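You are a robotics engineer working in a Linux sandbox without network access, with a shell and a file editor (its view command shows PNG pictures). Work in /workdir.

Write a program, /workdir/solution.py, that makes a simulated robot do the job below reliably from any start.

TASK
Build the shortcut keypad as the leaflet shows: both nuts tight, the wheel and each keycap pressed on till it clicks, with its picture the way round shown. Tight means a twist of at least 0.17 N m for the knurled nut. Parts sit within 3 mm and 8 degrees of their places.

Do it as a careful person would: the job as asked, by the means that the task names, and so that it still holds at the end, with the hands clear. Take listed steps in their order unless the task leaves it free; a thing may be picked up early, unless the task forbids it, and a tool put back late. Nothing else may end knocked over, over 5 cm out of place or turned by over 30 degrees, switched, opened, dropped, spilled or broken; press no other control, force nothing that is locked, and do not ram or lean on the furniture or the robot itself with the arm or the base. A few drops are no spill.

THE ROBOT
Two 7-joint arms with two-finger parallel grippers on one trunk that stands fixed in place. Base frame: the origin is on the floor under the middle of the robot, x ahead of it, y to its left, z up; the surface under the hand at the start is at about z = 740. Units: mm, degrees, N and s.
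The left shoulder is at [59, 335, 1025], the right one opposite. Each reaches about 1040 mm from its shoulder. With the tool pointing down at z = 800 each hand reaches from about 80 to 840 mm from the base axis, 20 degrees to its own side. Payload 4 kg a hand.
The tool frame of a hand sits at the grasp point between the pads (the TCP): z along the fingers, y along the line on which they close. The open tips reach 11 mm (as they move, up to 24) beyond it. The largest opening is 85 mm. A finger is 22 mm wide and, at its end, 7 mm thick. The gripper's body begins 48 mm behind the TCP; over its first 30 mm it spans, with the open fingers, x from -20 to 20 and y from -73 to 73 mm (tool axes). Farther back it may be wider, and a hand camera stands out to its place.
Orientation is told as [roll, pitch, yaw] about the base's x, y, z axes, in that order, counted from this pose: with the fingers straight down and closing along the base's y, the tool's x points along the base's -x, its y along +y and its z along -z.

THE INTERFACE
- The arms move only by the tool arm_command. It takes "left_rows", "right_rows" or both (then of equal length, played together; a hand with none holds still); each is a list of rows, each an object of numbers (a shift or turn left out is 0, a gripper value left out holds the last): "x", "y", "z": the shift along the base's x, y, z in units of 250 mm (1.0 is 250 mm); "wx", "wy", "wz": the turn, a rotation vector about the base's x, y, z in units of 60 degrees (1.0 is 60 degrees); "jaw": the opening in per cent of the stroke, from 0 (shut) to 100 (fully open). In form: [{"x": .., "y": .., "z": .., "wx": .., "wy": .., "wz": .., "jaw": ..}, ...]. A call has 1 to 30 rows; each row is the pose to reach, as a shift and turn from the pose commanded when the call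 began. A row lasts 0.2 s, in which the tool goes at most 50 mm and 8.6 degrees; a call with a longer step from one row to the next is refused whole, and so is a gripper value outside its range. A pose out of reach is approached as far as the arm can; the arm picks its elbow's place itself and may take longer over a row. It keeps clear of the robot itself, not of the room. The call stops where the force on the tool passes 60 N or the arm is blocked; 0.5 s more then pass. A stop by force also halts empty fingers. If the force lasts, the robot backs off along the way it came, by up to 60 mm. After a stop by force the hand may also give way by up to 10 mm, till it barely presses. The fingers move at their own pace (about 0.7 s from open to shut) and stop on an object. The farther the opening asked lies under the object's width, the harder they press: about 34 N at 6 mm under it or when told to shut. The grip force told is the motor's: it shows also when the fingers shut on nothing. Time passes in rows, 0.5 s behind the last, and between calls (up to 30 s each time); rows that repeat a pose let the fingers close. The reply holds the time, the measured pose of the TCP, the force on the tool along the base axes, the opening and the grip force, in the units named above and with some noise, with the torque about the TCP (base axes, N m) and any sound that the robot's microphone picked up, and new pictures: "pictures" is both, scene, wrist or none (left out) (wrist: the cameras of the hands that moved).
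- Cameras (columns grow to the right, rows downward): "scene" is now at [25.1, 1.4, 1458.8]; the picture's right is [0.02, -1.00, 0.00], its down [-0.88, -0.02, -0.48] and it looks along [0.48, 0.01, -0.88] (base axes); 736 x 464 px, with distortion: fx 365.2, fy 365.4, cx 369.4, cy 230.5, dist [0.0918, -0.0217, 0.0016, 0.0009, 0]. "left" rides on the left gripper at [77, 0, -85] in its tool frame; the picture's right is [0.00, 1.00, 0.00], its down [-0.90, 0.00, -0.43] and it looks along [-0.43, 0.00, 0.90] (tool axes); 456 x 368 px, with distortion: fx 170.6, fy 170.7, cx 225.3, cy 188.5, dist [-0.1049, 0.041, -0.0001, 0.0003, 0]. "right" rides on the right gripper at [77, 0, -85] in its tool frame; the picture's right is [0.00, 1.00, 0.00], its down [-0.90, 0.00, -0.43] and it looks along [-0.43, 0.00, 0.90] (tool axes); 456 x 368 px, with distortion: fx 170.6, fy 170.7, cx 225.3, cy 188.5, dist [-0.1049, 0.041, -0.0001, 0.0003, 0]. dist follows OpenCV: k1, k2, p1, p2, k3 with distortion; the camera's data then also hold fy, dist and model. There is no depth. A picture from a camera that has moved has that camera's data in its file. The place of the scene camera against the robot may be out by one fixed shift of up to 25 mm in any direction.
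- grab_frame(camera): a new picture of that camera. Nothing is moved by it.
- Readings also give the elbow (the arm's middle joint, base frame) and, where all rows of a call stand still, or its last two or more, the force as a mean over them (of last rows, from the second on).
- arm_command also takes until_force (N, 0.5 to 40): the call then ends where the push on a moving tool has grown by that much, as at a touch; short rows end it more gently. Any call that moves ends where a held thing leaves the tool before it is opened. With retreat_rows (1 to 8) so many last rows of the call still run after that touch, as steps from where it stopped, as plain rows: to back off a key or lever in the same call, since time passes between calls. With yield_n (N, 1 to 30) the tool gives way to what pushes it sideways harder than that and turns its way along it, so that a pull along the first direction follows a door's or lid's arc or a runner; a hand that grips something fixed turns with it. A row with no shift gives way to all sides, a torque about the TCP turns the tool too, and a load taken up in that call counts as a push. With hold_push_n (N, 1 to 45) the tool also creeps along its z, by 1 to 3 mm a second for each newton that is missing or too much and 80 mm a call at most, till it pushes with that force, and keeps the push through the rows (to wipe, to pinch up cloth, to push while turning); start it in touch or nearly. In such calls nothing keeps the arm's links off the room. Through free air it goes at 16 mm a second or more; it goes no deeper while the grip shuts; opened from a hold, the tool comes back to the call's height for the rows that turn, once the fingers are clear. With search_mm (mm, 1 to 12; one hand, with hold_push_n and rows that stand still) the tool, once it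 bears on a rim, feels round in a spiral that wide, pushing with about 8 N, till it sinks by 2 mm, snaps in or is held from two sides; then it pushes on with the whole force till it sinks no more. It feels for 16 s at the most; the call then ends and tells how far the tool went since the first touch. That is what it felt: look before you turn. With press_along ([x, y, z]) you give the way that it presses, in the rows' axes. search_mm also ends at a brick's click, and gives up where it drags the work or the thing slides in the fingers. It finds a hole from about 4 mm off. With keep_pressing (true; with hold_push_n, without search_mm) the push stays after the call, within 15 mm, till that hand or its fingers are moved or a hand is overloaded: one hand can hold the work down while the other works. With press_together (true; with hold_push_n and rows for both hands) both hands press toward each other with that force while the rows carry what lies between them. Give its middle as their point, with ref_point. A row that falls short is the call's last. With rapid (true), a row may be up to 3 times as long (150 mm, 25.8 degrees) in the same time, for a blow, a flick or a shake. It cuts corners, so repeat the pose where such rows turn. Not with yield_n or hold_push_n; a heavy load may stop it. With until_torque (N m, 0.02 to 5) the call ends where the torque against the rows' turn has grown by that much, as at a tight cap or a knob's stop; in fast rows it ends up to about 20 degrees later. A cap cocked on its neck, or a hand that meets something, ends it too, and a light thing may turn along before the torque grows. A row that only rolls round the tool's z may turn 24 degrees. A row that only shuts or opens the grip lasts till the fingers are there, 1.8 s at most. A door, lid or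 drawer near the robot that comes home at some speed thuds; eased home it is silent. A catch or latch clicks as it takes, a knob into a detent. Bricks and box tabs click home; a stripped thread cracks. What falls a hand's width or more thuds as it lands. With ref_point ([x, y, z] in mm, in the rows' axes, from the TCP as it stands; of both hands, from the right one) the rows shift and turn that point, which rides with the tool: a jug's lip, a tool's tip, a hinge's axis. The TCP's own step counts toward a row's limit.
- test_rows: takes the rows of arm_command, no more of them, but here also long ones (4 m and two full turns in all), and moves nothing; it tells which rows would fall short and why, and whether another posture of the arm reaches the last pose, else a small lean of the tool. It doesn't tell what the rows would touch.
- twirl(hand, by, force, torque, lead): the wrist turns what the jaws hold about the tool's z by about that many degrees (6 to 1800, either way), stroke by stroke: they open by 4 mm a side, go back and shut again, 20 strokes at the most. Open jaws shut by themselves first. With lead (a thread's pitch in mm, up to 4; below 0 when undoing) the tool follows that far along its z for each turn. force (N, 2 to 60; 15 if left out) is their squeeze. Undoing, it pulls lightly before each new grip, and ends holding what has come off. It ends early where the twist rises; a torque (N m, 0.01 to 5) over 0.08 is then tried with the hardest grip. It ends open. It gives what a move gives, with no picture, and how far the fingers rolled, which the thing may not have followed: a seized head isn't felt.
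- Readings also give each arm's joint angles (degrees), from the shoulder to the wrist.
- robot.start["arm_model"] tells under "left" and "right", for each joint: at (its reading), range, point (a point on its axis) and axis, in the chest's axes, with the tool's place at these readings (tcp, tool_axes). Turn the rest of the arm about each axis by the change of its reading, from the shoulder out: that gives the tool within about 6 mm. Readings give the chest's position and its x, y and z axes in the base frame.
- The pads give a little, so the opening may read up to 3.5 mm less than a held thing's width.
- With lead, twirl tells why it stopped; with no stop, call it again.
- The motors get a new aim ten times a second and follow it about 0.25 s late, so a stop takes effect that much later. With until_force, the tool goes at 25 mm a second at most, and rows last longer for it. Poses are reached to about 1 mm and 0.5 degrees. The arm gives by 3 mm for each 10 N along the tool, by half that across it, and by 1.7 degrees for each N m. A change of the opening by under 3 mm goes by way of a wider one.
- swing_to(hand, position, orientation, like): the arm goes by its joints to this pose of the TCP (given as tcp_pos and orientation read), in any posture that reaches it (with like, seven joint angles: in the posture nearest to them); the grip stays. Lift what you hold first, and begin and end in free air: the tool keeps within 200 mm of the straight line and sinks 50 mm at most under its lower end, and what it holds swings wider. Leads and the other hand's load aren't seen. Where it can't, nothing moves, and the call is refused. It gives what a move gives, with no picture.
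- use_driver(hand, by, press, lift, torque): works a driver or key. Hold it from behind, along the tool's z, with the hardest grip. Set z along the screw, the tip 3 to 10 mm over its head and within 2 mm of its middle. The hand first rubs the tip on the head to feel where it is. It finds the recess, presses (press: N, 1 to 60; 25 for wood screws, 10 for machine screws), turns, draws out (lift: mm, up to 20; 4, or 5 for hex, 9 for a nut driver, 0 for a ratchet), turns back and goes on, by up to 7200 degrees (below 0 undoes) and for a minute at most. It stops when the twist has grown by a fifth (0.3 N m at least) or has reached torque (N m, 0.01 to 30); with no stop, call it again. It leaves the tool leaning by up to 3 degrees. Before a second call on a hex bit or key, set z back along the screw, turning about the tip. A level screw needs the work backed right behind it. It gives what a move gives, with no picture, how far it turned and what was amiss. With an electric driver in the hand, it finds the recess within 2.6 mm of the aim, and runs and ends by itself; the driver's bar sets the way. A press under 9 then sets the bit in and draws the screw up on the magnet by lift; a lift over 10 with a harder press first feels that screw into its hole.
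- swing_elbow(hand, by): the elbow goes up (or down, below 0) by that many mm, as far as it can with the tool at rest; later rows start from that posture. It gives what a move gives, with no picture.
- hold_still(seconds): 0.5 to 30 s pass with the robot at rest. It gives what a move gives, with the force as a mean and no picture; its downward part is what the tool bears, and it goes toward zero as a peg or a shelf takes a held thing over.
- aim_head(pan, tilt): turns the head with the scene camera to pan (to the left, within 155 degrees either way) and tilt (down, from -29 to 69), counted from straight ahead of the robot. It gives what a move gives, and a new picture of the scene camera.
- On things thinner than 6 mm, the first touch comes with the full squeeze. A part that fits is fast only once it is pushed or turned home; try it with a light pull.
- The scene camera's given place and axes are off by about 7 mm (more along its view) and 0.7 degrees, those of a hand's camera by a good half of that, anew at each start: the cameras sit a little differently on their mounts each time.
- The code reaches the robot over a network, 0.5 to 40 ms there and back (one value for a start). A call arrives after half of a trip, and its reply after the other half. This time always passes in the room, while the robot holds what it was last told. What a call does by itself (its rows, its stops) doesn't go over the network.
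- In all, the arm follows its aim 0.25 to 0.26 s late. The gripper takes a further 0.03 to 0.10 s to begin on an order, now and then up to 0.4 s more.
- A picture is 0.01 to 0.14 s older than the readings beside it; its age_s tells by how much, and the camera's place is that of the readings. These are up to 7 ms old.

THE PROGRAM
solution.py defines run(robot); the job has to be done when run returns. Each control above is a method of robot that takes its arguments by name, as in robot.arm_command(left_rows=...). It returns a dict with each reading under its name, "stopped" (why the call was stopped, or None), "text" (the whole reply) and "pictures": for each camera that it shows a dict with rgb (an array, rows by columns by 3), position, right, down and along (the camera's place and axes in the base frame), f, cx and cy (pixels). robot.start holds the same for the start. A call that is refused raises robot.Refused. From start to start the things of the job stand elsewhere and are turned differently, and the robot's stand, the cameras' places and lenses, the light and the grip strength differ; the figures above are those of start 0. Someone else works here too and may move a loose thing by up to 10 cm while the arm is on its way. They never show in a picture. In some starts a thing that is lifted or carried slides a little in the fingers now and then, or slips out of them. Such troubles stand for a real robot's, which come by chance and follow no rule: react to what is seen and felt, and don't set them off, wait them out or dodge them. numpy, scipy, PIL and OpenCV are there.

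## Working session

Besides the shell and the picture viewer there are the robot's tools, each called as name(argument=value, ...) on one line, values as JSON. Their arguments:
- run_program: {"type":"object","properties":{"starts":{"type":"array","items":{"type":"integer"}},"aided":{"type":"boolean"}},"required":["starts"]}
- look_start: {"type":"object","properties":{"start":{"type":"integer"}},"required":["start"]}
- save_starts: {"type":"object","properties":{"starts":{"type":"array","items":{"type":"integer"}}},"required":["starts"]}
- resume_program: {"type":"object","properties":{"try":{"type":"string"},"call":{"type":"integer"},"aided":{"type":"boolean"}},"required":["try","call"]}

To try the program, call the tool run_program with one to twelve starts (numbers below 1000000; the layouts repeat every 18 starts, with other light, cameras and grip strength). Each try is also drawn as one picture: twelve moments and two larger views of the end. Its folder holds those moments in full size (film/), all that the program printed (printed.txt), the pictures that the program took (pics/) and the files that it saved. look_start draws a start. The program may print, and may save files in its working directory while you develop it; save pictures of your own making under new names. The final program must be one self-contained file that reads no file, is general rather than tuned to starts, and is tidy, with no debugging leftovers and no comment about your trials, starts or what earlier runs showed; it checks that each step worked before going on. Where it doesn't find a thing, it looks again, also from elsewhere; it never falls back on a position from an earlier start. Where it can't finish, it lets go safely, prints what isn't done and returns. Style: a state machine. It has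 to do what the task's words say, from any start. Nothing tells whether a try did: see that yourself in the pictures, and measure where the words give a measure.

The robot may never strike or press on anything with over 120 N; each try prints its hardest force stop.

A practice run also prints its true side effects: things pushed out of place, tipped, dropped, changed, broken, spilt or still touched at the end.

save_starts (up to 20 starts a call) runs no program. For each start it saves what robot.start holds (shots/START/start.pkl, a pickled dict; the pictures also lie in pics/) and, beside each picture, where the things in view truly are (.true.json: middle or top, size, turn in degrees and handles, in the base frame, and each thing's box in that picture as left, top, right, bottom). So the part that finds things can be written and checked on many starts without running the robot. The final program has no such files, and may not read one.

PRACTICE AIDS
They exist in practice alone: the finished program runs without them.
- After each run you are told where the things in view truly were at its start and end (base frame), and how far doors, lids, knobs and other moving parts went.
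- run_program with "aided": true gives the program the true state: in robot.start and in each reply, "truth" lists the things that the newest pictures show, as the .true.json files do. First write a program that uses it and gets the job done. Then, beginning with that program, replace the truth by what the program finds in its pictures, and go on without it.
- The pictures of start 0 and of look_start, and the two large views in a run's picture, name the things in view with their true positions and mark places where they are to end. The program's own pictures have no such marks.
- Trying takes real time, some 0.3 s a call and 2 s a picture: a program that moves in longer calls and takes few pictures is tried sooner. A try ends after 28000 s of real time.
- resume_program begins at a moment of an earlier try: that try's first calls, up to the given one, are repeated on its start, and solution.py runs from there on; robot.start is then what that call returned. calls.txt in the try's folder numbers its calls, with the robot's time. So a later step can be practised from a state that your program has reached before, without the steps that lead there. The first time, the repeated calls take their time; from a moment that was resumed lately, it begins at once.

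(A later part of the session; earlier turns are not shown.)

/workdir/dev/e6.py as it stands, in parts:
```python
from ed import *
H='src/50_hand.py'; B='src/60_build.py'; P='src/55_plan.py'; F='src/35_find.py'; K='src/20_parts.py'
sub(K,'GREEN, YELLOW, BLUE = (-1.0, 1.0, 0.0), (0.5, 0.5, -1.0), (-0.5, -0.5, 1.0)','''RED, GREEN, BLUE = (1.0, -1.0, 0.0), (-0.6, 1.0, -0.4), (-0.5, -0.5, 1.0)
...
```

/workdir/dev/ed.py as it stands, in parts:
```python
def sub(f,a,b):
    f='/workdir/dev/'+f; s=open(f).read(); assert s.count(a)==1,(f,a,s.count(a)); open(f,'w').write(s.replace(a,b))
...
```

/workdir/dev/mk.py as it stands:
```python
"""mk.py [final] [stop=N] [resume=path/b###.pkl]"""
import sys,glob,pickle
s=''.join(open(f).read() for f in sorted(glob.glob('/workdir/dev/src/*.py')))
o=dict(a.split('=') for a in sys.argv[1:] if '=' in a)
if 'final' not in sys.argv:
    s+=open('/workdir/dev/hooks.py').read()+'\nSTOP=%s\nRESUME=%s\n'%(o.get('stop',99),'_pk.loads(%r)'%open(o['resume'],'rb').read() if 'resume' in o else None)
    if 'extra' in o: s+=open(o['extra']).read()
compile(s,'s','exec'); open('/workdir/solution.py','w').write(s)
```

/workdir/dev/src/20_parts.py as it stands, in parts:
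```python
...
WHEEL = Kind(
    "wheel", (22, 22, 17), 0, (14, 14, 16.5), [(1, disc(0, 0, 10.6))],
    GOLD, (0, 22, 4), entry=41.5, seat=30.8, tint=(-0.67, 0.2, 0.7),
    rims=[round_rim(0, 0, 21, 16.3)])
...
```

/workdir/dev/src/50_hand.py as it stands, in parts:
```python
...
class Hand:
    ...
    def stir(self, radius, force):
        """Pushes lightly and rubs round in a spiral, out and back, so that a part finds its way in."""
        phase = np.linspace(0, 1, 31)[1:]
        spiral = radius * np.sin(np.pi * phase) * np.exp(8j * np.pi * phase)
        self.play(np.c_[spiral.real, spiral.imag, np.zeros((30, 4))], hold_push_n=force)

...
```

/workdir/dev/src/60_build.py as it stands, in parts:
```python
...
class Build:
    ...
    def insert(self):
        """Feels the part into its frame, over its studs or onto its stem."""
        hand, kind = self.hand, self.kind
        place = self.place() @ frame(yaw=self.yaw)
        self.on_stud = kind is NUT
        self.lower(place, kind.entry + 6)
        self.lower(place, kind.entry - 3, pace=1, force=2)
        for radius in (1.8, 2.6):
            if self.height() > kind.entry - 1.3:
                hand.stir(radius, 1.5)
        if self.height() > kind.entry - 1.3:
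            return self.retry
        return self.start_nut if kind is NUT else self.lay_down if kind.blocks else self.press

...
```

```bash
cd /workdir/dev; cat src/30_view.py src/35_find.py src/40_survey.py
```

```text
# ---------------------------------------------------------------- seeing

class View:
    """A picture, the pose of its camera, and the (pose, blocks) solids that hide parts of it."""

    def __init__(self, picture, pose, screens=()):
        self.picture, self.pose, self.screens = picture, pose, list(screens)
        self.rgb = np.asarray(picture["rgb"], np.float32)

    def pixels(self, points):
        lens = self.picture
        x, y, z = np.moveaxis(moved(inv(self.pose), points), -1, 0)
        x, y = x / np.maximum(z, 1.0), y / np.maximum(z, 1.0)
        k1, k2, p1, p2, k3 = lens["dist"]
        r = np.minimum(x * x + y * y, 4.0)
        gain = 1 + r * (k1 + r * (k2 + r * k3))
        u = x * gain + 2 * p1 * x * y + p2 * (r + 2 * x * x)
        v = y * gain + 2 * p2 * x * y + p1 * (r + 2 * y * y)
        return np.stack([lens["f"] * u + lens["cx"], lens["fy"] * v + lens["cy"]], -1) - 0.5

    def sees(self, points):
        pixels = self.pixels(points)
        seen = ((pixels > 3) & (pixels < np.array(self.rgb.shape[1::-1]) - 4)).all(-1)
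        for place, blocks in self.screens:
            local = inv(place)
            seen &= ~screened(moved(local, points), moved(local, self.pose[:3, 3]), blocks)
        return seen

    def sample(self, pixels):
        return cv2.remap(self.rgb, pixels.astype(np.float32), None, cv2.INTER_CUBIC,
                         borderMode=cv2.BORDER_REPLICATE).clip(0)

    def colours(self, points):
        return self.sample(self.pixels(points))


FLAT = ("x", "y", "yaw")
FREE = (*FLAT, "z", "pitch", "roll")


def changed(pose, axes, amounts):
    return pose @ frame(**dict(zip(axes, amounts)))


def tints(rgb):
    """Lightness, redness and yellowness on a logarithmic scale."""
    return np.log(rgb + 8) @ np.array([LIGHT, RED, YELLOW], np.float32).T


def shades(view, kind, points):
    """The picture at these points, in the contrast that suits a part, about its mean."""
    rgb = view.colours(points)
    rgb = np.log(rgb + 8) if abs(sum(kind.contrast)) < 0.1 else 2 * np.sqrt(rgb / (np.median(rgb) + 8))
    return ((rgb - rgb.mean((0, 1))) @ kind.contrast).astype(np.float32)


def painted(kind, points, blur):
    shade = np.zeros(points.shape[:2])
    step = norm(points[1, 0] - points[0, 0])
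    for value, shape in kind.pattern:
        shade += (value - shade) * np.clip(0.5 - shape(points) / step, 0, 1)
    return gaussian_filter(shade, blur / step).astype(np.float32)


def peaks(score, spacing, least):
    """Indices of the local maxima above a least score, the best first."""
    found = np.argwhere((score == maximum_filter(score, spacing)) & (score > least))
    return sorted(map(tuple, found), key=lambda index: -score[index])


def correlation(image, seen, pattern, weight):
    """The normalised correlation of a weighted pattern with what is seen of an image."""
    weight = weight / weight.sum()
    share = cv2.matchTemplate(seen, weight, cv2.TM_CCORR).clip(0.01)
    a, b, aa, bb, ab = (cv2.matchTemplate(seen * image ** i, weight * pattern ** j, cv2.TM_CCORR) / share
                        for i, j in ((1, 0), (0, 1), (2, 0), (0, 2), (1, 1)))
    spread = np.sqrt((np.abs(aa - a * a) + 0.03 ** 2) * np.maximum(bb - b * b, 0.03))
    return (ab - a * b) / spread * np.interp(share, [0.3, 0.6, 1], [0, 0.85, 1])


def match(view, kind, around, radius, step, yaws):
    """Slides and turns a part's pattern about a pose; gives (correlation, pose), the best first."""
    half_x, half_y, height = kind.face
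    span = np.hypot(half_x, half_y) + step
    patch = lattice(span, span, step)
    window = (np.clip(0.5 + (half_x - np.abs(patch[..., 0])) / step, 0, 1)
              * np.clip(0.5 + (half_y - np.abs(patch[..., 1])) / step, 0, 1))
    stencil = np.dstack([painted(kind, patch, max(0.85, 0.6 * step)), window]).astype(np.float32)
    middle = len(patch) // 2
    grid = lattice(*(np.broadcast_to(radius, 2) + span), step)
    points = moved(around @ frame(z=height), grid)
    image, seen = shades(view, kind, points), view.sees(points).astype(np.float32)
    best, best_yaw = -1.0, 0.0
    for yaw in yaws:
        turn = cv2.getRotationMatrix2D((middle, middle), float(yaw), 1)
        score = correlation(image, seen, *cv2.split(cv2.warpAffine(stencil, turn, stencil.shape[:2])))
        best, best_yaw = np.maximum(best, score), np.where(score > best, yaw, best_yaw)
    return [(best[i], around @ frame(*grid[middle:, middle:][i], best_yaw[i]))
            for i in peaks(best, int(half_y / step) * 2 + 1, 0.4)[:12]]


def align(view, kind, pose):
    """Shifts, lifts and tilts a pose until the picture on the part's face is most like its pattern."""
    step = kind.face[1] / 18
    patch = lattice(*kind.face[:2], step) + [0, 0, kind.face[2]]

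    def standard(image):
        values = gaussian_filter(image, blur)[seen]
        return (values - values.mean()) / (norm(values - values.mean()) + 1e-6)

    for blur in np.linspace(2.5, 0.8, 12):
        seen = view.sees(moved(pose, patch))
        if seen.mean() < 0.3:
            break
        here, *near = (standard(shades(view, kind, moved(changed(pose, FREE, nudge), patch)))
                       for nudge in np.eye(7, 6, -1) / 2)
        slopes, error = 2 * (near - here), standard(painted(kind, patch, 0.7)) - here
        pose = changed(pose, FREE, np.linalg.solve(slopes @ slopes.T + 1e-5 * np.eye(6), slopes @ error))
    return pose


class Edges:
    """The strongest colour steps within reach pixels of a part's visible rims."""

    def __init__(self, view, kind, pose, reach):
        rims = np.vstack(kind.rims)
        number = np.concatenate([np.full(len(rim), i) for i, rim in enumerate(kind.rims)])
        seen = view.sees(moved(pose, rims[:, :3]))
        seen &= ~screened(rims[:, :3], moved(inv(pose), view.pose[:3, 3]), kind.blocks)
        if seen.sum() < 14:
            raise Setback(f"too little of the {kind.name} is in view")
        self.view, self.points, number = view, rims[seen, :3], number[seen]
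        pixels = view.pixels(moved(pose, self.points))
        along = view.pixels(moved(pose, self.points + 0.1 * rims[seen, 3:])) - pixels
        along /= norm(along, axis=1, keepdims=True) + 1e-12
        self.across = along[:, ::-1] * [-1, 1]

        offsets = np.arange(-reach - 1, reach + 1.01, 0.25)
        lines = pixels[:, None] + offsets[:, None] * self.across[:, None]
        profile = np.mean([view.sample(lines + s * along[:, None]) for s in (-0.8, 0, 0.8)], 0)
        slope = 4 * norm(gaussian_filter1d(profile, 2.4, axis=1, order=1, mode="nearest"), axis=2)
        crest = (slope == maximum_filter(slope, (1, 3))) & (np.abs(offsets) <= reach)
        pick = (crest * slope * np.exp(-0.5 * (offsets / reach) ** 2)).argmax(1)
        a, b, c = (slope[np.arange(len(pick)), pick + i] for i in (-1, 0, 1))
        offset = offsets[pick] + 0.125 * (a - c) / np.minimum(a - 2 * b + c, -1e-6) * crest.any(1)
        self.found = pixels + offset[:, None] * self.across
        self.strength = crest.any(1) * b / (b + 5)

        # Rims that run side by side in the picture cannot be told apart and count for less.
        i, j = cKDTree(pixels).query_pairs(3.0, output_type="ndarray").T
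        twins = (number[i] != number[j]) & (np.abs((along[i] * along[j]).sum(1)) > 0.8)
        self.trust = np.ones(len(pixels))
        self.trust[np.r_[i[twins], j[twins]]] = 0.3
        self.ways = rims[seen, 3:5].T ** 2 + 1e-3

    def distances(self, pose):
        return ((self.view.pixels(moved(pose, self.points)) - self.found) * self.across).sum(1)

    def misfit(self, pose):
        return self.distances(pose) * self.strength * self.trust

    def support(self, pose):
        """From 0 to 1: how much of the rims, both along and across the part, lies on clear edges."""
        hits = self.strength * np.exp(-self.distances(pose) ** 2)
        return np.sqrt(np.prod([np.average(hits, weights=self.trust * way) for way in self.ways]))


def solve(misfit, count, reach):
    """The small corrections that bring a misfit in pixels to its least, outliers aside."""
    return least_squares(lambda v: np.r_[misfit(v), 0.02 * v], np.zeros(count), loss="cauchy",
                         f_scale=max(0.2, reach / 8), max_nfev=15).x


def refine(view, kind, pose, free=FLAT):
    """Fits a part that lies close to a pose; gives (quality from 0 to 1, pose)."""
    if not kind.rims:
        found = match(view, kind, pose, 1.6, 0.2, np.arange(-9, 9.1, 1.5))
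        return (2 * found[0][0] - 1.2, found[0][1]) if found else (0.0, pose)
    free = [axis for axis in free if kind.period or axis != "yaw"]
    try:
        for reach in (5, 3, 2, 1.5) if kind.long else (2, 1.5, 1.5):
            edges = Edges(view, kind, pose, reach)
            change = solve(lambda v: edges.misfit(changed(pose, free, v)), len(free), reach)
            pose = changed(pose, free, change)
    except Setback:
        return 0.0, pose
    return edges.support(pose), pose


def right_colour(view, kind, pose):
    """Whether a keycap's colour, set against the picture's mostly grey middle, is the right one."""
    grey = np.median(tints(view.rgb[20:200:4, ::4]), (0, 1))
    tint = tints(view.colours(moved(pose @ frame(z=kind.face[2]), lattice(7, 7, 1)))).mean((0, 1))
    errors = [norm((tint - grey - cap.tint)[1:]) for cap in CAPS]
    return errors[CAPS.index(kind)] < min(errors) + 0.2


def fits(view, kind, around, radius, sway=180.0, free=FLAT, heights=(0,)):
    """(quality, pose) of all that passes for a part within radius mm and sway degrees of a pose."""
    step, stride = (2.0, 3.0) if kind.long else (1.0, 6.0) if kind is BATTERY else (0.8, 10.0)
    count = int(min(sway, kind.period / 2) / stride)
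    yaws = np.arange(-count, count + 1) * stride
    for height in heights:
        found = match(view, kind, frame(z=height) @ around, radius, step, yaws)
        for score, rough in found[:4] + [(0.6, around)] * kind.long:
            if free is FREE:
                guesses = [align(view, kind, rough)]
            elif score < 0.55 or (kind in CAPS and not right_colour(view, kind, rough)):
                guesses = []
            else:
                guesses = [rough] + [rough @ frame(x, yaw=yaw) for x, yaw in
                                     ((-3, 1), (3, -1), (-6, -1), (6, 1)) if kind.long]
            for quality, pose in (refine(view, kind, guess, free) for guess in guesses):
                if quality > kind.least:
                    yield quality + score / 4, pose


def best_fit(view, kind, candidates):
    """The best of these fits that no other part's picture fits better, or None."""
    rivals = [cap for cap in CAPS if cap is not kind and (kind in CAPS or kind is NUT)]
    for quality, pose in sorted(candidates, key=lambda fit: -fit[0]):
        if all(other < quality for cap in rivals
               for other, _ in fits(view, cap, pose @ frame(z=kind.face[2] - cap.face[2]), 4)):
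            return pose
    return None


def find(view, kind, *where):
    return best_fit(view, kind, fits(view, kind, *where))


def find_fallen(view, kind, around):
    """Finds a part that may have come to lie on top of others."""
    around = level(around, 0)
    free, heights = (FREE, (5, 20, 35)) if kind.blocks else (FLAT, {NUT.seat, kind.seat + 2})
    raised = [(quality - 0.04, pose) for quality, pose in fits(view, kind, around, 70, 180, free, heights)
              if pose[2, 3] > 0 and not lies_flat(pose)]
    return best_fit(view, kind, raised + list(fits(view, kind, around, 110)))


def in_place(view, keypad, kind, place):
    """Whether a part is on its place. A long one is seen as the keypad's top, and a nut is felt."""
    seat = keypad @ frame(*place, kind.seat)
    return kind.long or kind is NUT or any(agree(pose, seat, 3, 8) for _, pose in fits(view, kind, seat, 5, 10))


def mount_correction(sightings, kind):
    """How a hand's camera sits off its assumed place, from (view, pose) sightings of one part.

    Gives that correction, the part's pose and the least support among the views."""
    edges = [Edges(view, kind, pose, 1.5) for view, pose in sightings]
    correction, pose = np.eye(4), level(sightings[0][1], 0)

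    def apparent(view, change):
        camera = view.pose @ correction @ frame(*change[:6])
        return view.pose @ inv(camera) @ pose @ frame(change[6], change[7], 0, change[8])

    for reach in (40, 8, 2, 1.5, 1.5):
        change = solve(lambda v: np.concatenate([e.misfit(apparent(e.view, v)) for e in edges]), 9, reach)
        seen = [apparent(e.view, change) for e in edges]
        correction = correction @ frame(*change[:6])
        pose = pose @ frame(change[6], change[7], 0, change[8])
        if reach < 10:
            edges = [Edges(e.view, kind, place, min(reach, 2)) for e, place in zip(edges, seen)]
    return correction, pose, min(e.support(place) for e, place in zip(edges, seen))


# ---------------------------------------------------------------- the table from above

FIELD = frame(480, -20)         # the middle of what is searched, and its half length and width
FIELD_SIZE = (330, 560)


def camera_pose(picture):
    pose = frame(*(np.array(picture["position"]) - [0, 0, TABLE]))
    u, _, v = np.linalg.svd(np.c_[picture["right"], picture["down"], picture["along"]])
    pose[:3, :3] = u @ v
    return pose


class Survey:
    """What the head camera shows: the bare table, the leaflet, the larger parts, small spots."""

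    def __init__(self, view, wanted):
        """Wanted maps each larger part that is to be found to its last known pose, or to None."""
        self.view = view
        self.points = moved(FIELD, lattice(*FIELD_SIZE, 2))
        self.tint = tints(view.colours(self.points))
        self.leaflet = self.find_leaflet()
        view.screens = [(pose, [block(0, 0, 436, 313, -20, 5)]) for pose, _ in self.leaflet]
        smooth, self.table = self.find_table()
        self.parts = {}
        for kind, known in wanted.items():
            pose = self.find_part(kind, known)
            if pose is not None:
                self.parts[kind] = pose
                view.screens.append((pose, np.array(kind.blocks) + [[-5, -5, -1], [5, 5, 0]]))
        self.open = self.table & view.sees(self.points)
        self.bare = self.open & smooth
        self.margin = distance_transform_edt(self.open, 2)
        self.room = distance_transform_edt(self.bare, 2)
        self.inland = distance_transform_edt(self.table, 2)
        self.spots = self.find_spots()

    def find_leaflet(self):
        """The leaflet as a list of solids, empty if it is not seen."""
        found = match(self.view, LEAFLET, frame(720), (200, 300), 4, np.arange(-120, -59, 2))
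        refined = [refine(self.view, LEAFLET, pose @ frame(x)) for _, pose in found[:3]
                   for x in (-36, -18, 0, 18, 36)]
        quality, pose = max(refined, key=lambda fit: fit[0], default=(0, None))
        return [(pose @ SHEET, [block(0, 0, 420, 297, -20, 0)])] if quality > 0.3 else []

    def find_table(self):
        """Masks of what is grey and smooth, and of the table top with all that lies on it."""
        tint = gaussian_filter(self.tint, (1.2, 1.2, 0))
        middle = norm(self.points[..., :2] - [450, 0], axis=2) < 180
        grey = norm((tint - np.median(tint[middle], 0))[..., 1:], axis=2) < 0.12
        even = norm(np.dstack(np.gradient(tint, axis=(0, 1))), axis=2) < 0.032
        smooth = binary_opening(grey & even & self.view.sees(self.points), np.ones((5, 5)))
        patches = label(smooth)[0]
        main = patches == 1 + np.bincount(patches[middle], minlength=2)[1:].argmax()
        if main.sum() < 5000:
            raise Setback("the table is not seen")
        outline = cv2.convexHull(np.argwhere(main)[:, ::-1])
        return smooth, cv2.fillConvexPoly(np.zeros(main.shape, np.uint8), outline, 1) > 0

    def find_part(self, kind, known):
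        step, stride = (4, 6) if kind.long else (2.5, 12)
        if known is None:
            found = match(self.view, kind, FIELD, FIELD_SIZE, step, range(0, kind.period, stride))
        else:
            found = match(self.view, kind, known, 110, step, range(-18, 19, stride))
        found = [pose for _, pose in found if self.value(self.table, pose[:3, 3])]
        refined = [fit for pose in found[:3] for fit in match(self.view, kind, pose, 6, 1.5, range(-5, 6))]
        return max(refined + [(0.6, known)], key=lambda fit: fit[0])[1]

    def find_spots(self):
        """(pose, tint) of everything small that stands out from the table around it."""
        weight = self.bare[..., None] + 1e-4
        ground = gaussian_filter(self.tint * weight, (7, 7, 0)) / gaussian_filter(weight, (7, 7, 0))
        relief = (self.tint - ground) * self.open[..., None]
        strength = gaussian_filter(norm(relief * [1.7, 1, 1], axis=2), 3)
        colour = gaussian_filter(relief, (2.5, 2.5, 0))
        eye = self.view.pose[:3, 3]
        middles = self.points + (eye - self.points) * 8 / eye[2]
        return [(frame(*middles[i][:2]), colour[i]) for i in peaks(strength, 17, 0.17)
                if self.margin[i] > 9]

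    def value(self, layer, points):
        """What a map of the table holds at these points."""
        index = np.rint((points[..., :2] - self.points[0, 0, :2]) / 2).astype(int)
        index = index.clip(0, np.array(layer.shape) - 1)
        return layer[index[..., 0], index[..., 1]]
```

```bash
cd /workdir/dev; cat src/55_plan.py; cat hooks.py; cat lg.sh sb.sh; ls; ls ../runs
```

```text
# ---------------------------------------------------------------- planning

SLACK = 9.0         # how much wider than a part the fingers open
DETOUR = 6.0        # the strain at which it is better to set a part aside and take it anew
LOW = 28.0          # the height at which a load clears the loose parts,
HIGH = 53.0         # and at which it clears the keypad


def hold(kind, turn):
    """The pose of a hand that holds a part, in the part's frame."""
    x, width, tips = kind.grip
    return frame(x, 0, tips + overhang(width), turn)


def loaded(kind):
    """Balls that enclose a hand and the part between its fingers."""
    load = [(x, y, -12, 24) for x in range(-78, 79, 26) for y in (-12, 12) if kind.long]
    return np.vstack([hand_balls(kind.grip[1] + SLACK), *load])


def cheapest(options):
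    """Of tuples that begin with a cost, the one that costs least; None if none is possible."""
    best = min(options, key=lambda option: option[0], default=(np.inf,))
    return best if best[0] < np.inf else None


class Planner:
    """Chooses hands, grips, places and routes on a surveyed table."""

    def __init__(self, hands, scene=None):
        self.hands, self.scene, self.tall = hands, scene, []
        if scene is not None:
            across = scene.points[scene.table][:, 1]
            beside = [block(500, y, 1200, 400, -100, 200) for y in (across.max() + 235, across.min() - 235)]
            self.tall = scene.leaflet + [(np.eye(4), beside)]

    def strain(self, hand, pose, balls):
        """How awkward a pose is for a hand: 0 if it is easy, infinite if it cannot be taken."""
        clear = gap(pose, balls, self.tall) if hand.reaches(pose) else 0
        if clear < 8:
            return np.inf
        return (max(hand.sign * hand.wound(pose) - 60, -150 - hand.sign * hand.wound(pose), 0) / 60
                + max(apart(pose, hand.shoulder) - 670, 0) / 50 + max(45 - clear, 0) / 6)

    def clearest(self, courses, balls):
        """The first of these courses that keeps well clear of all that is tall, else the best."""
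        best = (8, None)
        for stations in courses:
            gaps = [gap(frame(*station), balls, self.tall) for station in stations]
            if min(gaps) > min(35, gaps[0] - 2, gaps[-1] - 2):
                return stations
            best = max(best, (min(gaps), stations), key=lambda option: option[0])
        if best[1] is None:
            raise Setback("there is no clear way past the leaflet")
        return best[1]

    def route(self, hand, goal, balls):
        """A short course to a goal."""
        here = frame(*hand.aim)
        top = max(here[2, 3], goal[2, 3])
        hub = frame(400, np.clip((here[1, 3] + goal[1, 3]) / 2, -180, 180), top)
        ways = [([goal], 0), ([goal], 1), ([hub, goal], 1)]
        ways += [([level(here, z), level(goal, z), goal], 1) for z in (top, 330)]
        ring = [end @ frame(yaw=yaw) @ frame(130) for end in (here, goal) for yaw in range(0, 360, 45)]
        ways += [([corner, goal], 1) for corner in ring if hand.reaches(corner)]
        return self.clearest((hand.course(*way) for way in ways), balls)

    def haul(self, hand, kind, held, goal, keypad):
        """A low course that keeps a load over bare table, where a fall does the least harm."""
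        scene = self.scene
        over_keypad = (np.abs(moved(inv(keypad), scene.points)[..., :2]) < [103, 37]).all(-1)
        harm = 0.15 + (scene.room < 6) + 4 * over_keypad + 8 * (scene.inland < 20)
        load = moved(held, lattice(kind.size[0] / 2 + 8, kind.size[1] / 2 + 8, 8)) @ [1, 1j, 0]

        def below(layer, stations):
            x, y, _, yaw = stations.T[..., None]
            points = x + 1j * y + np.exp(1j * np.radians(yaw)) * load.ravel()
            return scene.value(layer, np.dstack([points.real, points.imag])).max(1)

        def risk(stations):
            return below(harm, stations)[1:] @ norm(np.diff(stations, axis=0) * [1, 1, 0, 0.5], axis=1)

        middle = (hand.aim + goal[:3, 3]) / 2
        corners = [keypad @ frame(x, y) for x, y in product((-135, 135), (-65, 65))]
        ways = [[frame(*middle + shift)] for shift in lattice(150, 150, 50).reshape(-1, 3)]
        courses = [hand.course([level(pose, hand.aim[2]) for pose in (*way, goal)], pivot, 24, 8.4)
                   for way in [[], *ways, *permutations(corners, 2)] if all(map(hand.reaches, way))
                   for pivot in range(len(way) + 2)]
        for stations in courses:
            stations[:, 2] = np.where(maximum_filter(below(over_keypad, stations), 3), HIGH, LOW) - held[2, 3]
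        return self.clearest(sorted(courses, key=risk), loaded(kind))

    def approach(self, hand, kind, over, keypad):
        """(cost, lookout, brink): poses beside the keypad to see it from and to cross over from."""
        x, y, z = moved(inv(keypad), over[:3, 3])
        balls, options = loaded(kind), []
        for side, yaw, ahead in product((-1, 1), (0, 180), (45, 20, 0)):
            beside = side * (50 + kind.size[1] / 2)
            lookout = keypad @ frame(0, beside, z, yaw) @ frame(ahead)
            brink = frame(*moved(keypad, [x, beside, z]), heading(over))
            options.append((self.strain(hand, lookout, balls) + self.strain(hand, brink, balls)
                            - side * y / 10 - ahead / 30 + apart(lookout, hand.pose) / 200
                            + norm(turn_between(lookout, over)) / 60, lookout, brink))
        return cheapest(options)

    def viewpoint(self, spot):
        """(cost, hand, pose) from which a spot on the table is seen well."""
        balls = hand_balls(70)
        poses = [frame(*spot[:2, 3], TRAVEL, yaw) @ frame(40) for yaw in range(0, 360, 20)]
        return cheapest((self.strain(hand, pose, balls) + apart(pose, hand.pose) / 500 - hand.calibrated
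                         + abs(hand.wound(pose) - hand.wound(hand.pose)) / 300, hand, pose)
                        for hand, pose in product(self.hands, poses))

    def tour(self, hand, part):
        """Poses that show a long part to a hand from all sides."""
        balls, poses = hand_balls(85), []
        for wound, side, height in ((-150, 50, 95), (-65, -50, 150), (20, 50, 150), (100, -50, 95)):
            middle = frame(*part[:2, 3], 0, hand.neutral(part[:2, 3]) + wound * hand.sign)
            options = [middle @ frame(x, y, z) for z, x, y in
                       product((height, height + 50), (40, 10, 80), (side, -side, 0))]
            poses += [pose for pose in options if self.strain(hand, pose, balls) < np.inf
                      and gap(pose, balls, self.tall) > 45][:1]
        return poses

    def goal(self, hand, kind, turn, place):
        """(cost, yaw): the best way round to put a held part on its place."""
        if kind in CAPS and turn % 180:
            return None
        step = 30 if kind is NUT else 360 if kind in CAPS or kind is PLATE else 180
        first, balls = 0 if kind.period else -turn, loaded(kind)
        return cheapest((self.strain(hand, place @ frame(yaw=yaw) @ hold(kind, turn), balls), yaw)
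                        for yaw in range(first, first + 360, step))

    def neighbours(self, kind, pose):
        """The solids around a part, shifted by what the survey is out at the part itself."""
        spots = [spot for spot, _ in self.scene.spots if apart(spot, pose) < 120]
        own = self.scene.parts.get(kind, min(spots, key=lambda spot: apart(spot, pose), default=pose))
        shift = frame(*(pose - own)[:2, 3]) if apart(own, pose) < 24 else np.eye(4)
        solids = [(there, other.blocks) for other, there in self.scene.parts.items() if other is not kind]
        solids += [(spot, [block(0, 0, 14, 14, 0, 16)]) for spot in spots if apart(spot, pose) > 24]
        return [(shift @ there, blocks) for there, blocks in solids]

    def grip(self, kind, pose, place, hands=None):
        """(cost, hand, turn): the best way to take a part that is to go to a place, if it has one."""
        around = self.neighbours(kind, pose)
        balls, options = hand_balls(kind.grip[1] + SLACK), []
        for hand, turn in product(hands or self.hands, range(0, 360, 90 if kind in CAPS else 180 if kind.period else 30)):
            grasp = pose @ hold(kind, turn)
            goal = None if place is None else self.goal(hand, kind, turn, place)
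            options.append((self.strain(hand, grasp, balls) + max(8 - gap(grasp, balls, around), 0) * 0.8
                            + (min(goal[0], DETOUR) if goal else DETOUR) + apart(grasp, hand.pose) / 400
                            + abs(hand.wound(grasp) - hand.wound(hand.pose)) / 400, hand, turn))
        return cheapest(options)

    def stroke(self, hand, pose):
        """The widest clear sweep of the wrist about a pose at its neutral yaw: (from, to)."""
        angles = np.arange(-155, 101, 15) * hand.sign
        balls = loaded(NUT)
        clear = np.array([gap(pose @ frame(yaw=angle), balls, self.tall) for angle in angles])
        runs = label(clear >= min(30, np.median(clear)))[0]
        widest = angles[runs == 1 + np.bincount(runs)[1:].argmax()]
        return widest.max(), widest.min()

    def awkwardness(self, kind, pose):
        """The strain for both hands of working on a part that lies at a pose."""
        places = [KEYS[0], KEYS[4], (50, 17), (50, -17)] if kind.grip is CASE.grip else [(0, 0)]
        balls = hand_balls(30)
        return max(min(self.strain(hand, pose @ frame(*place) @ hold(kind, turn), balls) for turn in (0, 180))
                   for hand, place in product(self.hands, places))

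    def free_places(self, kind):
        """Poses on the bare table where both hands can work on a part, the handiest first."""
        scene, room = self.scene, self.scene.room
        outline = box_rim(0, 0, *kind.size[:2], 0)[::3, :3]
        middles = scene.points[::8, ::8][room[::8, ::8] > kind.size[1] / 2 + 12]
        spots = np.array([spot[:3, 3] for spot, _ in scene.spots] + [(0, 0, 0)])
        options = []
        for middle, yaw in product(middles[np.abs(middles[:, 1]) < 200], range(0, 180, 30)):
            pose = frame(*middle, yaw)
            rim = moved(pose, outline)
            free = min(scene.value(room, rim).min(), norm(rim[:, None] - spots, axis=2).min() - 14)
            if free > 12:
                options.append((norm(middle[:2] - [430, 0]) / 12 - min(free, 30), pose))
        options.sort(key=lambda option: option[0])
        return (pose for _, pose in options if self.awkwardness(kind, pose) < 0.5)


# ======== development hooks
import pickle as _pk, time as _tm, traceback as _tb
_SHORT={'keypad case':'case','flat battery':'battery','switch board':'board','key plate':'plate','knurled nut':'nut','keypad wheel':'wheel','keypad leaflet':'leaflet'}
class Spy:
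    def __init__(s,r,log): s.r=r; s.start=r.start; s.Refused=r.Refused; s.log=log; s.n=0; s.last=r.start; s.t=0
    def __getattr__(s,n):
        def f(**k):
            s.n+=1
            r=s.last=getattr(s.r,n)(**k); s.t=r.get('time_s',s.t)
            if n=='arm_command':
                d='left' if 'left_rows' in k else 'right'; rows=k[d+'_rows']; p=r[d+'_tcp_pos']
                heard=[l for l in r['text'].splitlines() if l.startswith('heard')]
                print('    #%d t%.0f %s n%d %s-> %.1f %.1f %.1f y%.1f w%.1f F%s M%s %s %s'%(s.n,s.t,d[0],len(rows),''.join('%s=%s '%(a,b) for a,b in k.items() if 'rows' not in a)+('jaw=%.0f '%(rows[0]['jaw']*.85) if 'jaw' in rows[0] else ''),p[0],p[1],p[2]-740,r[d+'_orientation'][2],r[d+'_grip_width'],r[d+'_force'],r[d+'_ft_torque'],(r['stopped'] or '')[-90:-45],heard or ''),s.near(p) if r[d+'_grasp_force']>5 else '',file=s.log)
            if n=='aim_head':
                pic=r['pictures']['scene']; _pk.dump(dict(pic=pic,truth=r.get('truth'),done=len(s.b.fitted),keypad=s.b.keypad,shift=s.b.head_shift),open('s%03d.pkl'%s.n,'wb'))
            return r
        return f
    def near(s,p):
        T=s.last.get('truth') or []
        if not T: return ''
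        t=min(T,key=lambda t:norm(np.array(t['centre'])-p+[0,0,15]))
        return '| %s %s y%.0f tilt%s g%.0f'%(_SHORT.get(t['name'],t['name'].split()[0]),(np.array(t['centre'])-p).round(1),t['yaw'],t['tilt'],max(s.last['left_grasp_force'],s.last['right_grasp_force']))
def run(robot):
    np.set_printoptions(precision=1,suppress=True,linewidth=200)
    log=open('log.txt','w',1); spy=Spy(robot,log)
    if RESUME: spy.start=robot.hold_still(seconds=.5)
    b=spy.b=Build(spy); cur=['']
    look=Hand.look
    def look2(h):
        v=look(h)
        _pk.dump(dict(pic=v.picture,pose=h.pose,opening=h.opening,mount=h.mount,side=h.side,truth=spy.last.get('truth'),done=len(b.fitted),kind=b.kind and b.kind.name,held=b.held,keypad=b.keypad,part=b.pose,state=cur[0]),open('v%03d_%s.pkl'%(spy.n,cur[0]),'wb'))
        return v
    Hand.look=look2
    play=Hand.play; ml=open('miss.txt','w',1)
    def play2(h,steps,*a,**k):
        want=h.aim+np.array(steps)[-1,:3]; play(h,steps,*a,**k)
        st=norm(np.diff(np.array(steps)[:,:3],axis=0,prepend=0),axis=1)[-1]
        print(spy.n,h.sign,'%.2f'%st,int('until_force' in k),int(bool(h.stopped) or 'hold_push_n' in k),*(h.pose[:3,3]-want).round(2),*h.pose[:3,3],round(h.yaw,1),file=ml)
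    Hand.play=play2
    def P(p): return 'None' if p is None else '(%.1f %.1f %.1f y%.1f)'%(*p[:3,3],heading(p))
    def wrapstate(name):
        f=getattr(b,name)
        def g():
            cur[0]=name; t=_tm.process_time()
            if name=='survey':
                _pk.dump(dict(done=len(b.fitted),keypad=b.keypad,shift=b.head_shift,mounts=[(h.mount,h.calibrated) for h in b.hands]),open('b%03d.pkl'%spy.n,'wb'))
                if len(b.fitted)>=STOP: return None
            try: return f()
            except Setback as e: print('SETBACK',e,file=log); raise
            finally: print('%s done=%d #%d t%.0f %s %s turn=%s part%s keypad%s cpu%.1f'%(name.upper(),len(b.fitted),spy.n,spy.t,b.kind and b.kind.name,b.hand.side,b.turn,P(b.pose),P(b.keypad),_tm.process_time()-t),file=log)
        setattr(b,name,g)
    for n in 'survey choose calibrate search aim grasp set_aside carry insert lay_down press start_nut run_down tighten check recover inspect retry rejoin'.split():
        if hasattr(b,n): wrapstate(n)
    if RESUME:
        b.fitted=STEPS[:RESUME['done']]; b.keypad=RESUME['keypad']; b.head_shift=RESUME['shift']; b.model=keypad_after(b.fitted)
        for h,(m,c) in zip(b.hands,RESUME['mounts']): h.mount,h.calibrated=m,c
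    try: b.run()
    except Exception: _tb.print_exc(file=log); print(_tb.format_exc()[-800:])
#!/bin/bash
# lg.sh run from to : call lines in a range
awk -v a=$2 -v b=$3 '{n=0; for(i=1;i<=4;i++) if(substr($i,1,1)=="#") n=substr($i,2)+0; if(n==0) n=m; m=n; if(n>=a && n<=b) print}' /workdir/runs/$1/log.txt | sed 's/^ *//; s/, /,/g; s/until_//; s/hold_push_n/hp/; s/keypad(.*//; s/as was asked.*lies on/STOP/; s/[a-z]* hand): the torque.*aske/TORQUE/; s/  */ /g' | cut -c1-${4:-170}
#!/bin/bash
# sb.sh run pattern before after [max]
grep -m${5:-9} -B$3 -A$4 "SETBACK.*$2" /workdir/runs/$1/log.txt | sed 's/, /,/g; s/keypad(.*//; s/M\[[^]]*\]//; s/^ *//; s/as was asked.*lies on/STOP/; s/o*w [0-9]* ([a-z]* hand): the held.*too/LEFT/; s/until_//; s/hold_push_n/hp/; s/  */ /g' | cut -c1-150
collect.py
collect2.py
data.py
e1.py
e2.py
e3.py
e4.py
e5.py
e6.py
ed.py
edge.py
exp.py
geo.py
hooks.py
icon.py
inhand.py
lg.sh
mk.py
mkexp.py
mont.py
mounts.pkl
old
par.pkl
par2.pkl
sb.sh
shots.py
src
src_024
t.py
taim.py
tcal.py
tchk.py
tfalse.py
tfind.py
thaul.py
theld.py
tkey.py
tlay.py
tplan.py
tsurvey.py
ttilt.py
002_start1
004_start0
005_start0
006_start0
007_start0
008_start0
009_start0
010_start0
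011_start1
011_start2
012_start11
012_start13
012_start15
012_start16
012_start17
012_start3
012_start4
012_start5
012_start6
012_start7
012_start8
012_start9
013_start9
014_start9
015_start0
016_start0
017_start0
018_start0
019_start0
020_start0
021_start0
022_start0
023_start0
024_start0
024_start1
025_start2
025_start3
025_start4
025_start5
025_start6
025_start7
025_start8
025_start9
026_start10
026_start11
026_start12
026_start7
026_start8
026_start9
```

```bash
cd /workdir/runs; for r in 024_start0 025_start2 025_start5 026_start7 026_start8 026_start11 026_start12; do echo == $r; grep -n "CARRY.*wheel" $r/log.txt | tail -1 | cut -d: -f1 | while read n; do sed -n "$((n+1)),$((n+12))p" $r/log.txt | sed 's/, /,/g; s/keypad(.*//; s/M\[[^]]*\]//; s/^ *//; s/as was asked.*lies on/STOP/; s/until_//; s/hold_push_n/hp/; s/  */ /g' | cut -c1-150 | awk '/^PRESS/{exit}{print}'; done; done
```

```text
== 024_start0
#546 t906 l n1 -> 449.8 -84.8 90.4 y175.5 w21.3 F[0.3,-0.3,-0.2] | wheel [ 2.2 -0.2 -19.4] y-110 tilt0 g34
#547 t907 l n1 force=3 -> 449.5 -82.9 71.9 y175.0 w21.3 F[-0.7,0.1,-0.2] | wheel [ 1.5 -0.1 -19.9] y-110 tilt0 g34
#548 t909 l n7 force=2 -> 449.7 -83.0 67.6 y175.0 w21.3 F[-0.2,0.0,0.7] STOP | wheel [ 2.3 0. -19.6] y-110 tilt0 g34
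INSERT done=13 #548 t909 wheel left turn=30 part(369.2 80.3 0.0 y0.0) 
#549 t911 l n8 hp=14 -> 449.6 -82.8 58.3 y175.0 w21.3 F[-5.3,4.5,12.5] ['heard: snap'] | wheel [ 1.4 -0.2 -19.3] y-110 tilt0 g33
#550 t912 l n3 -> 449.6 -82.8 58.3 y175.0 w21.3 F[-0.3,2.2,0.5] | wheel [ 1.4 -0.2 -19.3] y-110 tilt0 g34
#551 t913 l n1 jaw=30 -> 449.6 -83.6 58.2 y175.0 w30.5 F[-0.1,0.5,-0.7] 
== 025_start2
== 025_start5
== 026_start7
#625 t1096 l n3 -> 387.4 -184.9 79.8 y-1.6 w21.6 F[0.3,0.5,0.5] | wheel [ 0.6 -0.1 -19.8] y18 tilt0 g24
#626 t1096 l n1 force=3 -> 387.1 -185.6 75.1 y-1.2 w21.6 F[0.0,0.7,0.9] | wheel [ 0.9 -0.4 -19.1] y18 tilt0 g24
#627 t1099 l n9 force=2 -> 389.7 -184.3 68.2 y-1.7 w21.6 F[-0.4,0.3,0.1] STOP | wheel [ 0.3 -0.7 -20.2] y18 tilt0 g24
INSERT done=13 #627 t1099 wheel left turn=30 part(416.9 19.3 0.0 y0.0) 
#628 t1101 l n8 hp=14 -> 389.4 -183.9 58.1 y-1.6 w21.2 F[-2.4,5.4,10.1] ['heard: snap'] | wheel [ -0.4 -0.1 -19.1] y15 tilt1 g24
#629 t1102 l n2 hp=3 -> 389.5 -183.9 58.1 y-1.6 w21.2 F[-1.1,3.3,3.8] | wheel [ -0.5 -0.1 -19.1] y15 tilt1 g24
#630 t1104 l n1 jaw=30 -> 389.4 -183.8 58.1 y-1.6 w30.6 F[0.1,-0.7,-0.9] 
== 026_start8
#704 t1173 l n3 -> 475.4 72.7 83.4 y5.3 w21.4 F[0.0,-0.3,-0.6] | wheel [ 1.6 0.3 -19.4] y-127 tilt0 g40
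#705 t1174 l n1 force=3 -> 477.1 72.2 76.3 y5.3 w21.4 F[0.3,0.1,-1.3] | wheel [ 1.9 0.8 -19.3] y-127 tilt0 g38
#706 t1176 l n10 force=2 -> 477.9 69.7 68.5 y5.3 w21.4 F[0.8,-0.1,0.7] STOP | wheel [ 2.1 0.3 -19.5] y-127 tilt0 g39
INSERT done=13 #706 t1176 wheel left turn=60 part(360.0 -195.3 0.0 y0.0) 
#707 t1178 l n8 hp=14 -> 478.3 70.0 58.5 y5.2 w21.4 F[-0.2,0.0,-2.8] ['heard: snap'] | wheel [ 1.7 0. -19.5] y-127 tilt0 g39
#708 t1179 l n1 jaw=30 -> 478.2 69.7 60.0 y5.7 w30.6 F[0.1,-1.2,0.3] 
== 026_start11
#573 t965 r n3 -> 522.4 21.1 81.1 y-109.6 w22.2 F[0.1,-0.3,0.2] | wheel [ -0.4 -0.1 -19.1] y-138 tilt0 g23
#574 t966 r n1 force=3 -> 522.2 20.9 75.7 y-109.7 w22.2 F[0.1,-0.5,-0.4] | wheel [ -0.2 -0.9 -18.7] y-138 tilt0 g23
#575 t968 r n10 force=2 -> 522.7 19.5 66.1 y-109.7 w22.2 F[0.8,-0.1,0.1] | wheel [ 0.3 -0.5 -19.1] y-138 tilt0 g23
INSERT done=13 #575 t968 wheel right turn=330 part(417.3 -20.7 0.0 y0.0) 
#576 t970 r n8 hp=14 -> 523.0 19.8 57.6 y-109.7 w22.2 F[-3.6,-3.3,14.6] ['heard: snap'] | wheel [ 0. -0.8 -18.6] y-138 tilt0 g23
#577 t971 r n3 hp=3 -> 523.0 19.8 57.6 y-109.7 w22.2 F[0.3,-0.6,2.4] | wheel [ 0. -0.8 -18.6] y-138 tilt0 g23
#578 t972 r n1 jaw=31 -> 522.8 19.3 56.5 y-109.7 w31.2 F[-0.4,-0.5,0.1] 
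== 026_start12
#620 t1026 r n3 -> 348.7 -26.3 80.8 y-86.7 w21.7 F[-0.1,-0.2,0.0] | wheel [ 0.3 -5.7 -18.8] y-45 tilt0 g24
#621 t1026 r n1 force=3 -> 348.6 -26.1 75.0 y-86.7 w21.7 F[-1.0,-0.5,-0.2] | wheel [ 0.4 -5.9 -19. ] y-45 tilt0 g24
#622 t1029 r n10 force=2 -> 349.6 -25.0 68.6 y-86.7 w21.7 F[0.1,-0.4,-0.3] STOP | wheel [ 0.4 -5. -19.6] y-45 tilt0 g24
INSERT done=13 #622 t1029 wheel right turn=300 part(470.0 -382.7 0.0 y0.0) 
#623 t1031 r n8 hp=14 -> 350.4 -24.4 66.5 y-86.8 w21.5 F[-1.9,-1.6,13.0] | wheel [ 0.6 -5.6 -18.5] y-43 tilt9 g24
#624 t1033 r n8 hp=16 -> 350.0 -23.3 65.8 y-86.7 w21.5 F[-2.3,-0.4,15.3] | wheel [ 0. -5.7 -17.8] y-42 tilt13 g24
#625 t1035 r n8 hp=19 -> 349.3 -20.0 56.4 y-86.5 w21.5 F[-2.4,2.9,13.5] | wheel [ 0.7 -6. -16.4] y-41 tilt10 g24
#626 t1037 r n8 hp=22 -> 349.2 -20.6 52.9 y-86.5 w21.5 F[-5.3,0.7,22.1] ['heard: snap'] | wheel [ -0.2 -4.4 -13.9] y-42 tilt0 g24
#627 t1039 r n5 hp=3 -> 349.4 -21.1 53.1 y-86.5 w21.5 F[-1.7,4.4,2.6] | wheel [ 0.6 -4.9 -14.1] y-42 tilt0 g24
#628 t1040 r n1 jaw=30 -> 349.4 -21.1 53.1 y-86.5 w30.3 F[-0.4,0.2,0.5] 
```

```bash
cd /workdir/dev; cat > e7.py <<'E'
from ed import *
sub('src/60_build.py',"hand.stir(radius, 1.5)","hand.stir(radius, 4 if kind is WHEEL else 1.5)")
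E
python3 e7.py; python3 mk.py; cat ed.py
```

```text
def sub(f,a,b):
    f='/workdir/dev/'+f; s=open(f).read(); assert s.count(a)==1,(f,a,s.count(a)); open(f,'w').write(s.replace(a,b))
def between(f,a,b,new):
    f='/workdir/dev/'+f; s=open(f).read(); i=s.index(a); j=s.index(b,i+1) if b else len(s); open(f,'w').write(s[:i]+new+s[j:])
```

run_program(starts=[9,10,2,3], aided=true)

```text
start 9: the program ran to its end; ended at 1113 s after 663 calls; force stops 0; side effects: none; picture: runs/027_start9/film.png
truly, at the start (base frame, mm): keypad case middle [486.0, 80.0, 761.0], turned 46.0 degrees; flat battery middle [271.0, 112.0, 746.0], turned 85.0 degrees; switch board middle [412.0, 285.0, 751.0], turned -99.0 degrees; key plate middle [562.0, 312.0, 744.0], turned -89.0 degrees; knurled nut middle [708.0, 309.0, 748.0], turned 5.0 degrees; knurled nut middle [326.0, 292.0, 748.0], turned -117.0 degrees; red keycap middle [429.0, -79.0, 746.0], turned 70.0 degrees; green keycap middle [497.0, -44.0, 746.0], turned 60.0 degrees; yellow keycap middle [359.0, -140.0, 746.0], turned -159.0 degrees; blue keycap middle [383.0, -84.0, 746.0], turned -108.0 degrees; white keycap middle [641.0, -210.0, 746.0], turned 126.0 degrees; black keycap middle [303.0, -97.0, 746.0], turned -83.0 degrees; orange keycap middle [350.0, -270.0, 746.0], turned 11.0 degrees; purple keycap middle [505.0, -117.0, 746.0], turned -180.0 degrees; keypad wheel middle [451.0, -249.0, 748.0], turned 29.0 degrees; keypad leaflet middle [735.0, 42.0, 873.0], turned -82.0 degrees
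truly, at the end (base frame, mm): keypad case middle [488.0, 81.0, 761.0], turned 44.0 degrees; switch board middle [488.0, 81.0, 770.0], turned -136.0 degrees; key plate middle [488.0, 81.0, 765.0], turned -136.0 degrees; knurled nut middle [429.0, 23.0, 777.0], turned 124.0 degrees; knurled nut middle [548.0, 139.0, 777.0], turned -177.0 degrees; red keycap middle [536.0, 104.0, 779.0], turned -136.0 degrees; green keycap middle [519.0, 88.0, 779.0], turned -136.0 degrees; yellow keycap middle [503.0, 72.0, 779.0], turned -136.0 degrees; blue keycap middle [487.0, 56.0, 779.0], turned -136.0 degrees; white keycap middle [512.0, 128.0, 779.0], turned -136.0 degrees; black keycap middle [496.0, 112.0, 779.0], turned -136.0 degrees; orange keycap middle [479.0, 96.0, 779.0], turned -136.0 degrees; purple keycap middle [463.0, 80.0, 779.0], turned -135.0 degrees; keypad wheel middle [453.0, 47.0, 779.0], turned -46.0 degrees; putty eraser middle [398.0, -510.0, 749.0], turned -98.0 degrees; pastels middle [498.0, -500.0, 750.0], turned -84.0 degrees
setback: the part slipped out of the fingers
setback: the part slipped out of the fingers
the keypad is built

start 10: the program ran to its end; ended at 956 s after 566 calls; force stops 0; side effects: none; picture: runs/027_start10/film.png
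truly, at the start (base frame, mm): keypad case middle [467.0, 4.0, 761.0], turned -93.0 degrees; flat battery middle [350.0, 25.0, 746.0], turned -156.0 degrees; switch board middle [471.0, 241.0, 751.0], turned 91.0 degrees; key plate middle [596.0, 134.0, 744.0], turned 73.0 degrees; knurled nut middle [464.0, -154.0, 748.0], turned -160.0 degrees; knurled nut middle [585.0, -8.0, 748.0], turned 152.0 degrees; red keycap middle [547.0, -86.0, 746.0], turned 176.0 degrees; green keycap middle [435.0, -408.0, 746.0], turned -60.0 degrees; yellow keycap middle [536.0, -320.0, 746.0], turned -94.0 degrees; blue keycap middle [606.0, -325.0, 746.0], turned -42.0 degrees; white keycap middle [503.0, -232.0, 746.0], turned 52.0 degrees; black keycap middle [653.0, -58.0, 746.0], turned 26.0 degrees; orange keycap middle [354.0, -117.0, 746.0], turned 119.0 degrees; purple keycap middle [336.0, -38.0, 746.0], turned 179.0 degrees; keypad wheel middle [362.0, -157.0, 748.0], turned 87.0 degrees; pastels middle [548.0, -600.0, 750.0], turned -84.0 degrees
truly, at the end (base frame, mm): keypad case middle [466.0, 2.0, 761.0], turned -93.0 degrees; switch board middle [466.0, 2.0, 770.0], turned 87.0 degrees; key plate middle [466.0, 1.0, 765.0], turned 87.0 degrees; knurled nut middle [461.0, -81.0, 777.0], turned 27.0 degrees; knurled nut middle [471.0, 85.0, 777.0], turned 7.0 degrees; red keycap middle [446.0, -47.0, 779.0], turned 87.0 degrees; green keycap middle [447.0, -24.0, 779.0], turned 86.0 degrees; yellow keycap middle [449.0, -1.0, 779.0], turned 87.0 degrees; blue keycap middle [450.0, 22.0, 779.0], turned 87.0 degrees; white keycap middle [480.0, -49.0, 779.0], turned 87.0 degrees; black keycap middle [481.0, -26.0, 779.0], turned 87.0 degrees; orange keycap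 middle [483.0, -3.0, 779.0], turned 87.0 degrees; purple keycap middle [484.0, 20.0, 779.0], turned 87.0 degrees; keypad wheel middle [469.0, 51.0, 779.0], turned 23.0 degrees; putty eraser middle [448.0, -610.0, 749.0], turned -98.0 degrees; lid middle [700.0, 570.0, 908.0], turned -95.0 degrees
the keypad is built

start 2: the program ran to its end; ended at 989 s after 584 calls; force stops 0; side effects: none; picture: runs/027_start2/film.png
truly, at the start (base frame, mm): keypad case middle [448.0, 80.0, 761.0], turned -90.0 degrees; flat battery middle [286.0, 194.0, 746.0], turned 107.0 degrees; switch board middle [371.0, 340.0, 751.0], turned -90.0 degrees; key plate middle [538.0, 294.0, 744.0], turned -88.0 degrees; knurled nut middle [354.0, 3.0, 748.0], turned -178.0 degrees; knurled nut middle [531.0, 24.0, 748.0], turned -143.0 degrees; red keycap middle [588.0, -76.0, 746.0], turned 123.0 degrees; green keycap middle [394.0, -54.0, 746.0], turned 5.0 degrees; yellow keycap middle [541.0, -97.0, 746.0], turned -156.0 degrees; blue keycap middle [323.0, -210.0, 746.0], turned -162.0 degrees; white keycap middle [429.0, -113.0, 746.0], turned 143.0 degrees; black keycap middle [345.0, -82.0, 746.0], turned -56.0 degrees; orange keycap middle [355.0, -254.0, 746.0], turned -130.0 degrees; purple keycap middle [575.0, 17.0, 746.0], turned 51.0 degrees; keypad wheel middle [433.0, -53.0, 748.0], turned -177.0 degrees; keypad leaflet middle [717.0, 126.0, 873.0], turned -89.0 degrees
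truly, at the end (base frame, mm): keypad case middle [448.0, 81.0, 761.0], turned -90.0 degrees; switch board middle [449.0, 81.0, 770.0], turned -90.0 degrees; key plate middle [448.0, 81.0, 765.0], turned -90.0 degrees; knurled nut middle [448.0, 164.0, 777.0], turned 145.0 degrees; knurled nut middle [448.0, -2.0, 777.0], turned 167.0 degrees; red keycap middle [466.0, 131.0, 779.0], turned -91.0 degrees; green keycap middle [466.0, 108.0, 779.0], turned -91.0 degrees; yellow keycap middle [466.0, 85.0, 779.0], turned -91.0 degrees; blue keycap middle [466.0, 62.0, 779.0], turned -90.0 degrees; white keycap middle [432.0, 131.0, 779.0], turned -90.0 degrees; black keycap middle [432.0, 108.0, 779.0], turned -90.0 degrees; orange keycap middle [432.0, 85.0, 779.0], turned -90.0 degrees; purple keycap middle [432.0, 62.0, 779.0], turned -90.0 degrees; keypad wheel middle [449.0, 32.0, 779.0], turned -177.0 degrees; putty eraser middle [398.0, -510.0, 749.0], turned -98.0 degrees; pastels middle [498.0, -500.0, 750.0], turned -84.0 degrees
the keypad is built

start 3: the program ran to its end; ended at 969 s after 566 calls; force stops 0; side effects: none; picture: runs/027_start3/film.png
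truly, at the start (base frame, mm): keypad case middle [265.0, -28.0, 761.0], turned 96.0 degrees; flat battery middle [436.0, 107.0, 746.0], turned -67.0 degrees; switch board middle [355.0, 277.0, 751.0], turned 137.0 degrees; key plate middle [556.0, 277.0, 744.0], turned -84.0 degrees; knurled nut middle [494.0, 132.0, 748.0], turned 60.0 degrees; knurled nut middle [443.0, -57.0, 748.0], turned 17.0 degrees; red keycap middle [353.0, -17.0, 746.0], turned -15.0 degrees; green keycap middle [278.0, -254.0, 746.0], turned -172.0 degrees; yellow keycap middle [362.0, -156.0, 746.0], turned -75.0 degrees; blue keycap middle [398.0, 12.0, 746.0], turned -127.0 degrees; white keycap middle [544.0, -93.0, 746.0], turned -91.0 degrees; black keycap middle [414.0, -305.0, 746.0], turned -24.0 degrees; orange keycap middle [485.0, -97.0, 746.0], turned -119.0 degrees; purple keycap middle [577.0, 90.0, 746.0], turned 63.0 degrees; keypad wheel middle [507.0, -34.0, 748.0], turned -13.0 degrees; lid middle [650.0, 620.0, 908.0], turned -95.0 degrees
truly, at the end (base frame, mm): keypad case middle [266.0, -32.0, 761.0], turned 97.0 degrees; switch board middle [266.0, -32.0, 770.0], turned 97.0 degrees; key plate middle [266.0, -32.0, 765.0], turned 97.0 degrees; knurled nut middle [276.0, -114.0, 777.0], turned 107.0 degrees; knurled nut middle [256.0, 51.0, 777.0], turned 63.0 degrees; red keycap middle [255.0, -84.0, 779.0], turned 97.0 degrees; green keycap middle [252.0, -61.0, 779.0], turned 97.0 degrees; yellow keycap middle [249.0, -38.0, 779.0], turned 97.0 degrees; blue keycap middle [246.0, -16.0, 779.0], turned 97.0 degrees; white keycap middle [289.0, -80.0, 779.0], turned 98.0 degrees; black keycap middle [286.0, -57.0, 779.0], turned 97.0 degrees; orange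 keycap middle [283.0, -34.0, 779.0], turned 97.0 degrees; purple keycap middle [280.0, -11.0, 779.0], turned 97.0 degrees; keypad wheel middle [260.0, 16.0, 779.0], turned -67.0 degrees; putty eraser middle [398.0, -560.0, 749.0], turned -98.0 degrees; pastels middle [498.0, -550.0, 750.0], turned -84.0 degrees
the keypad is built
```

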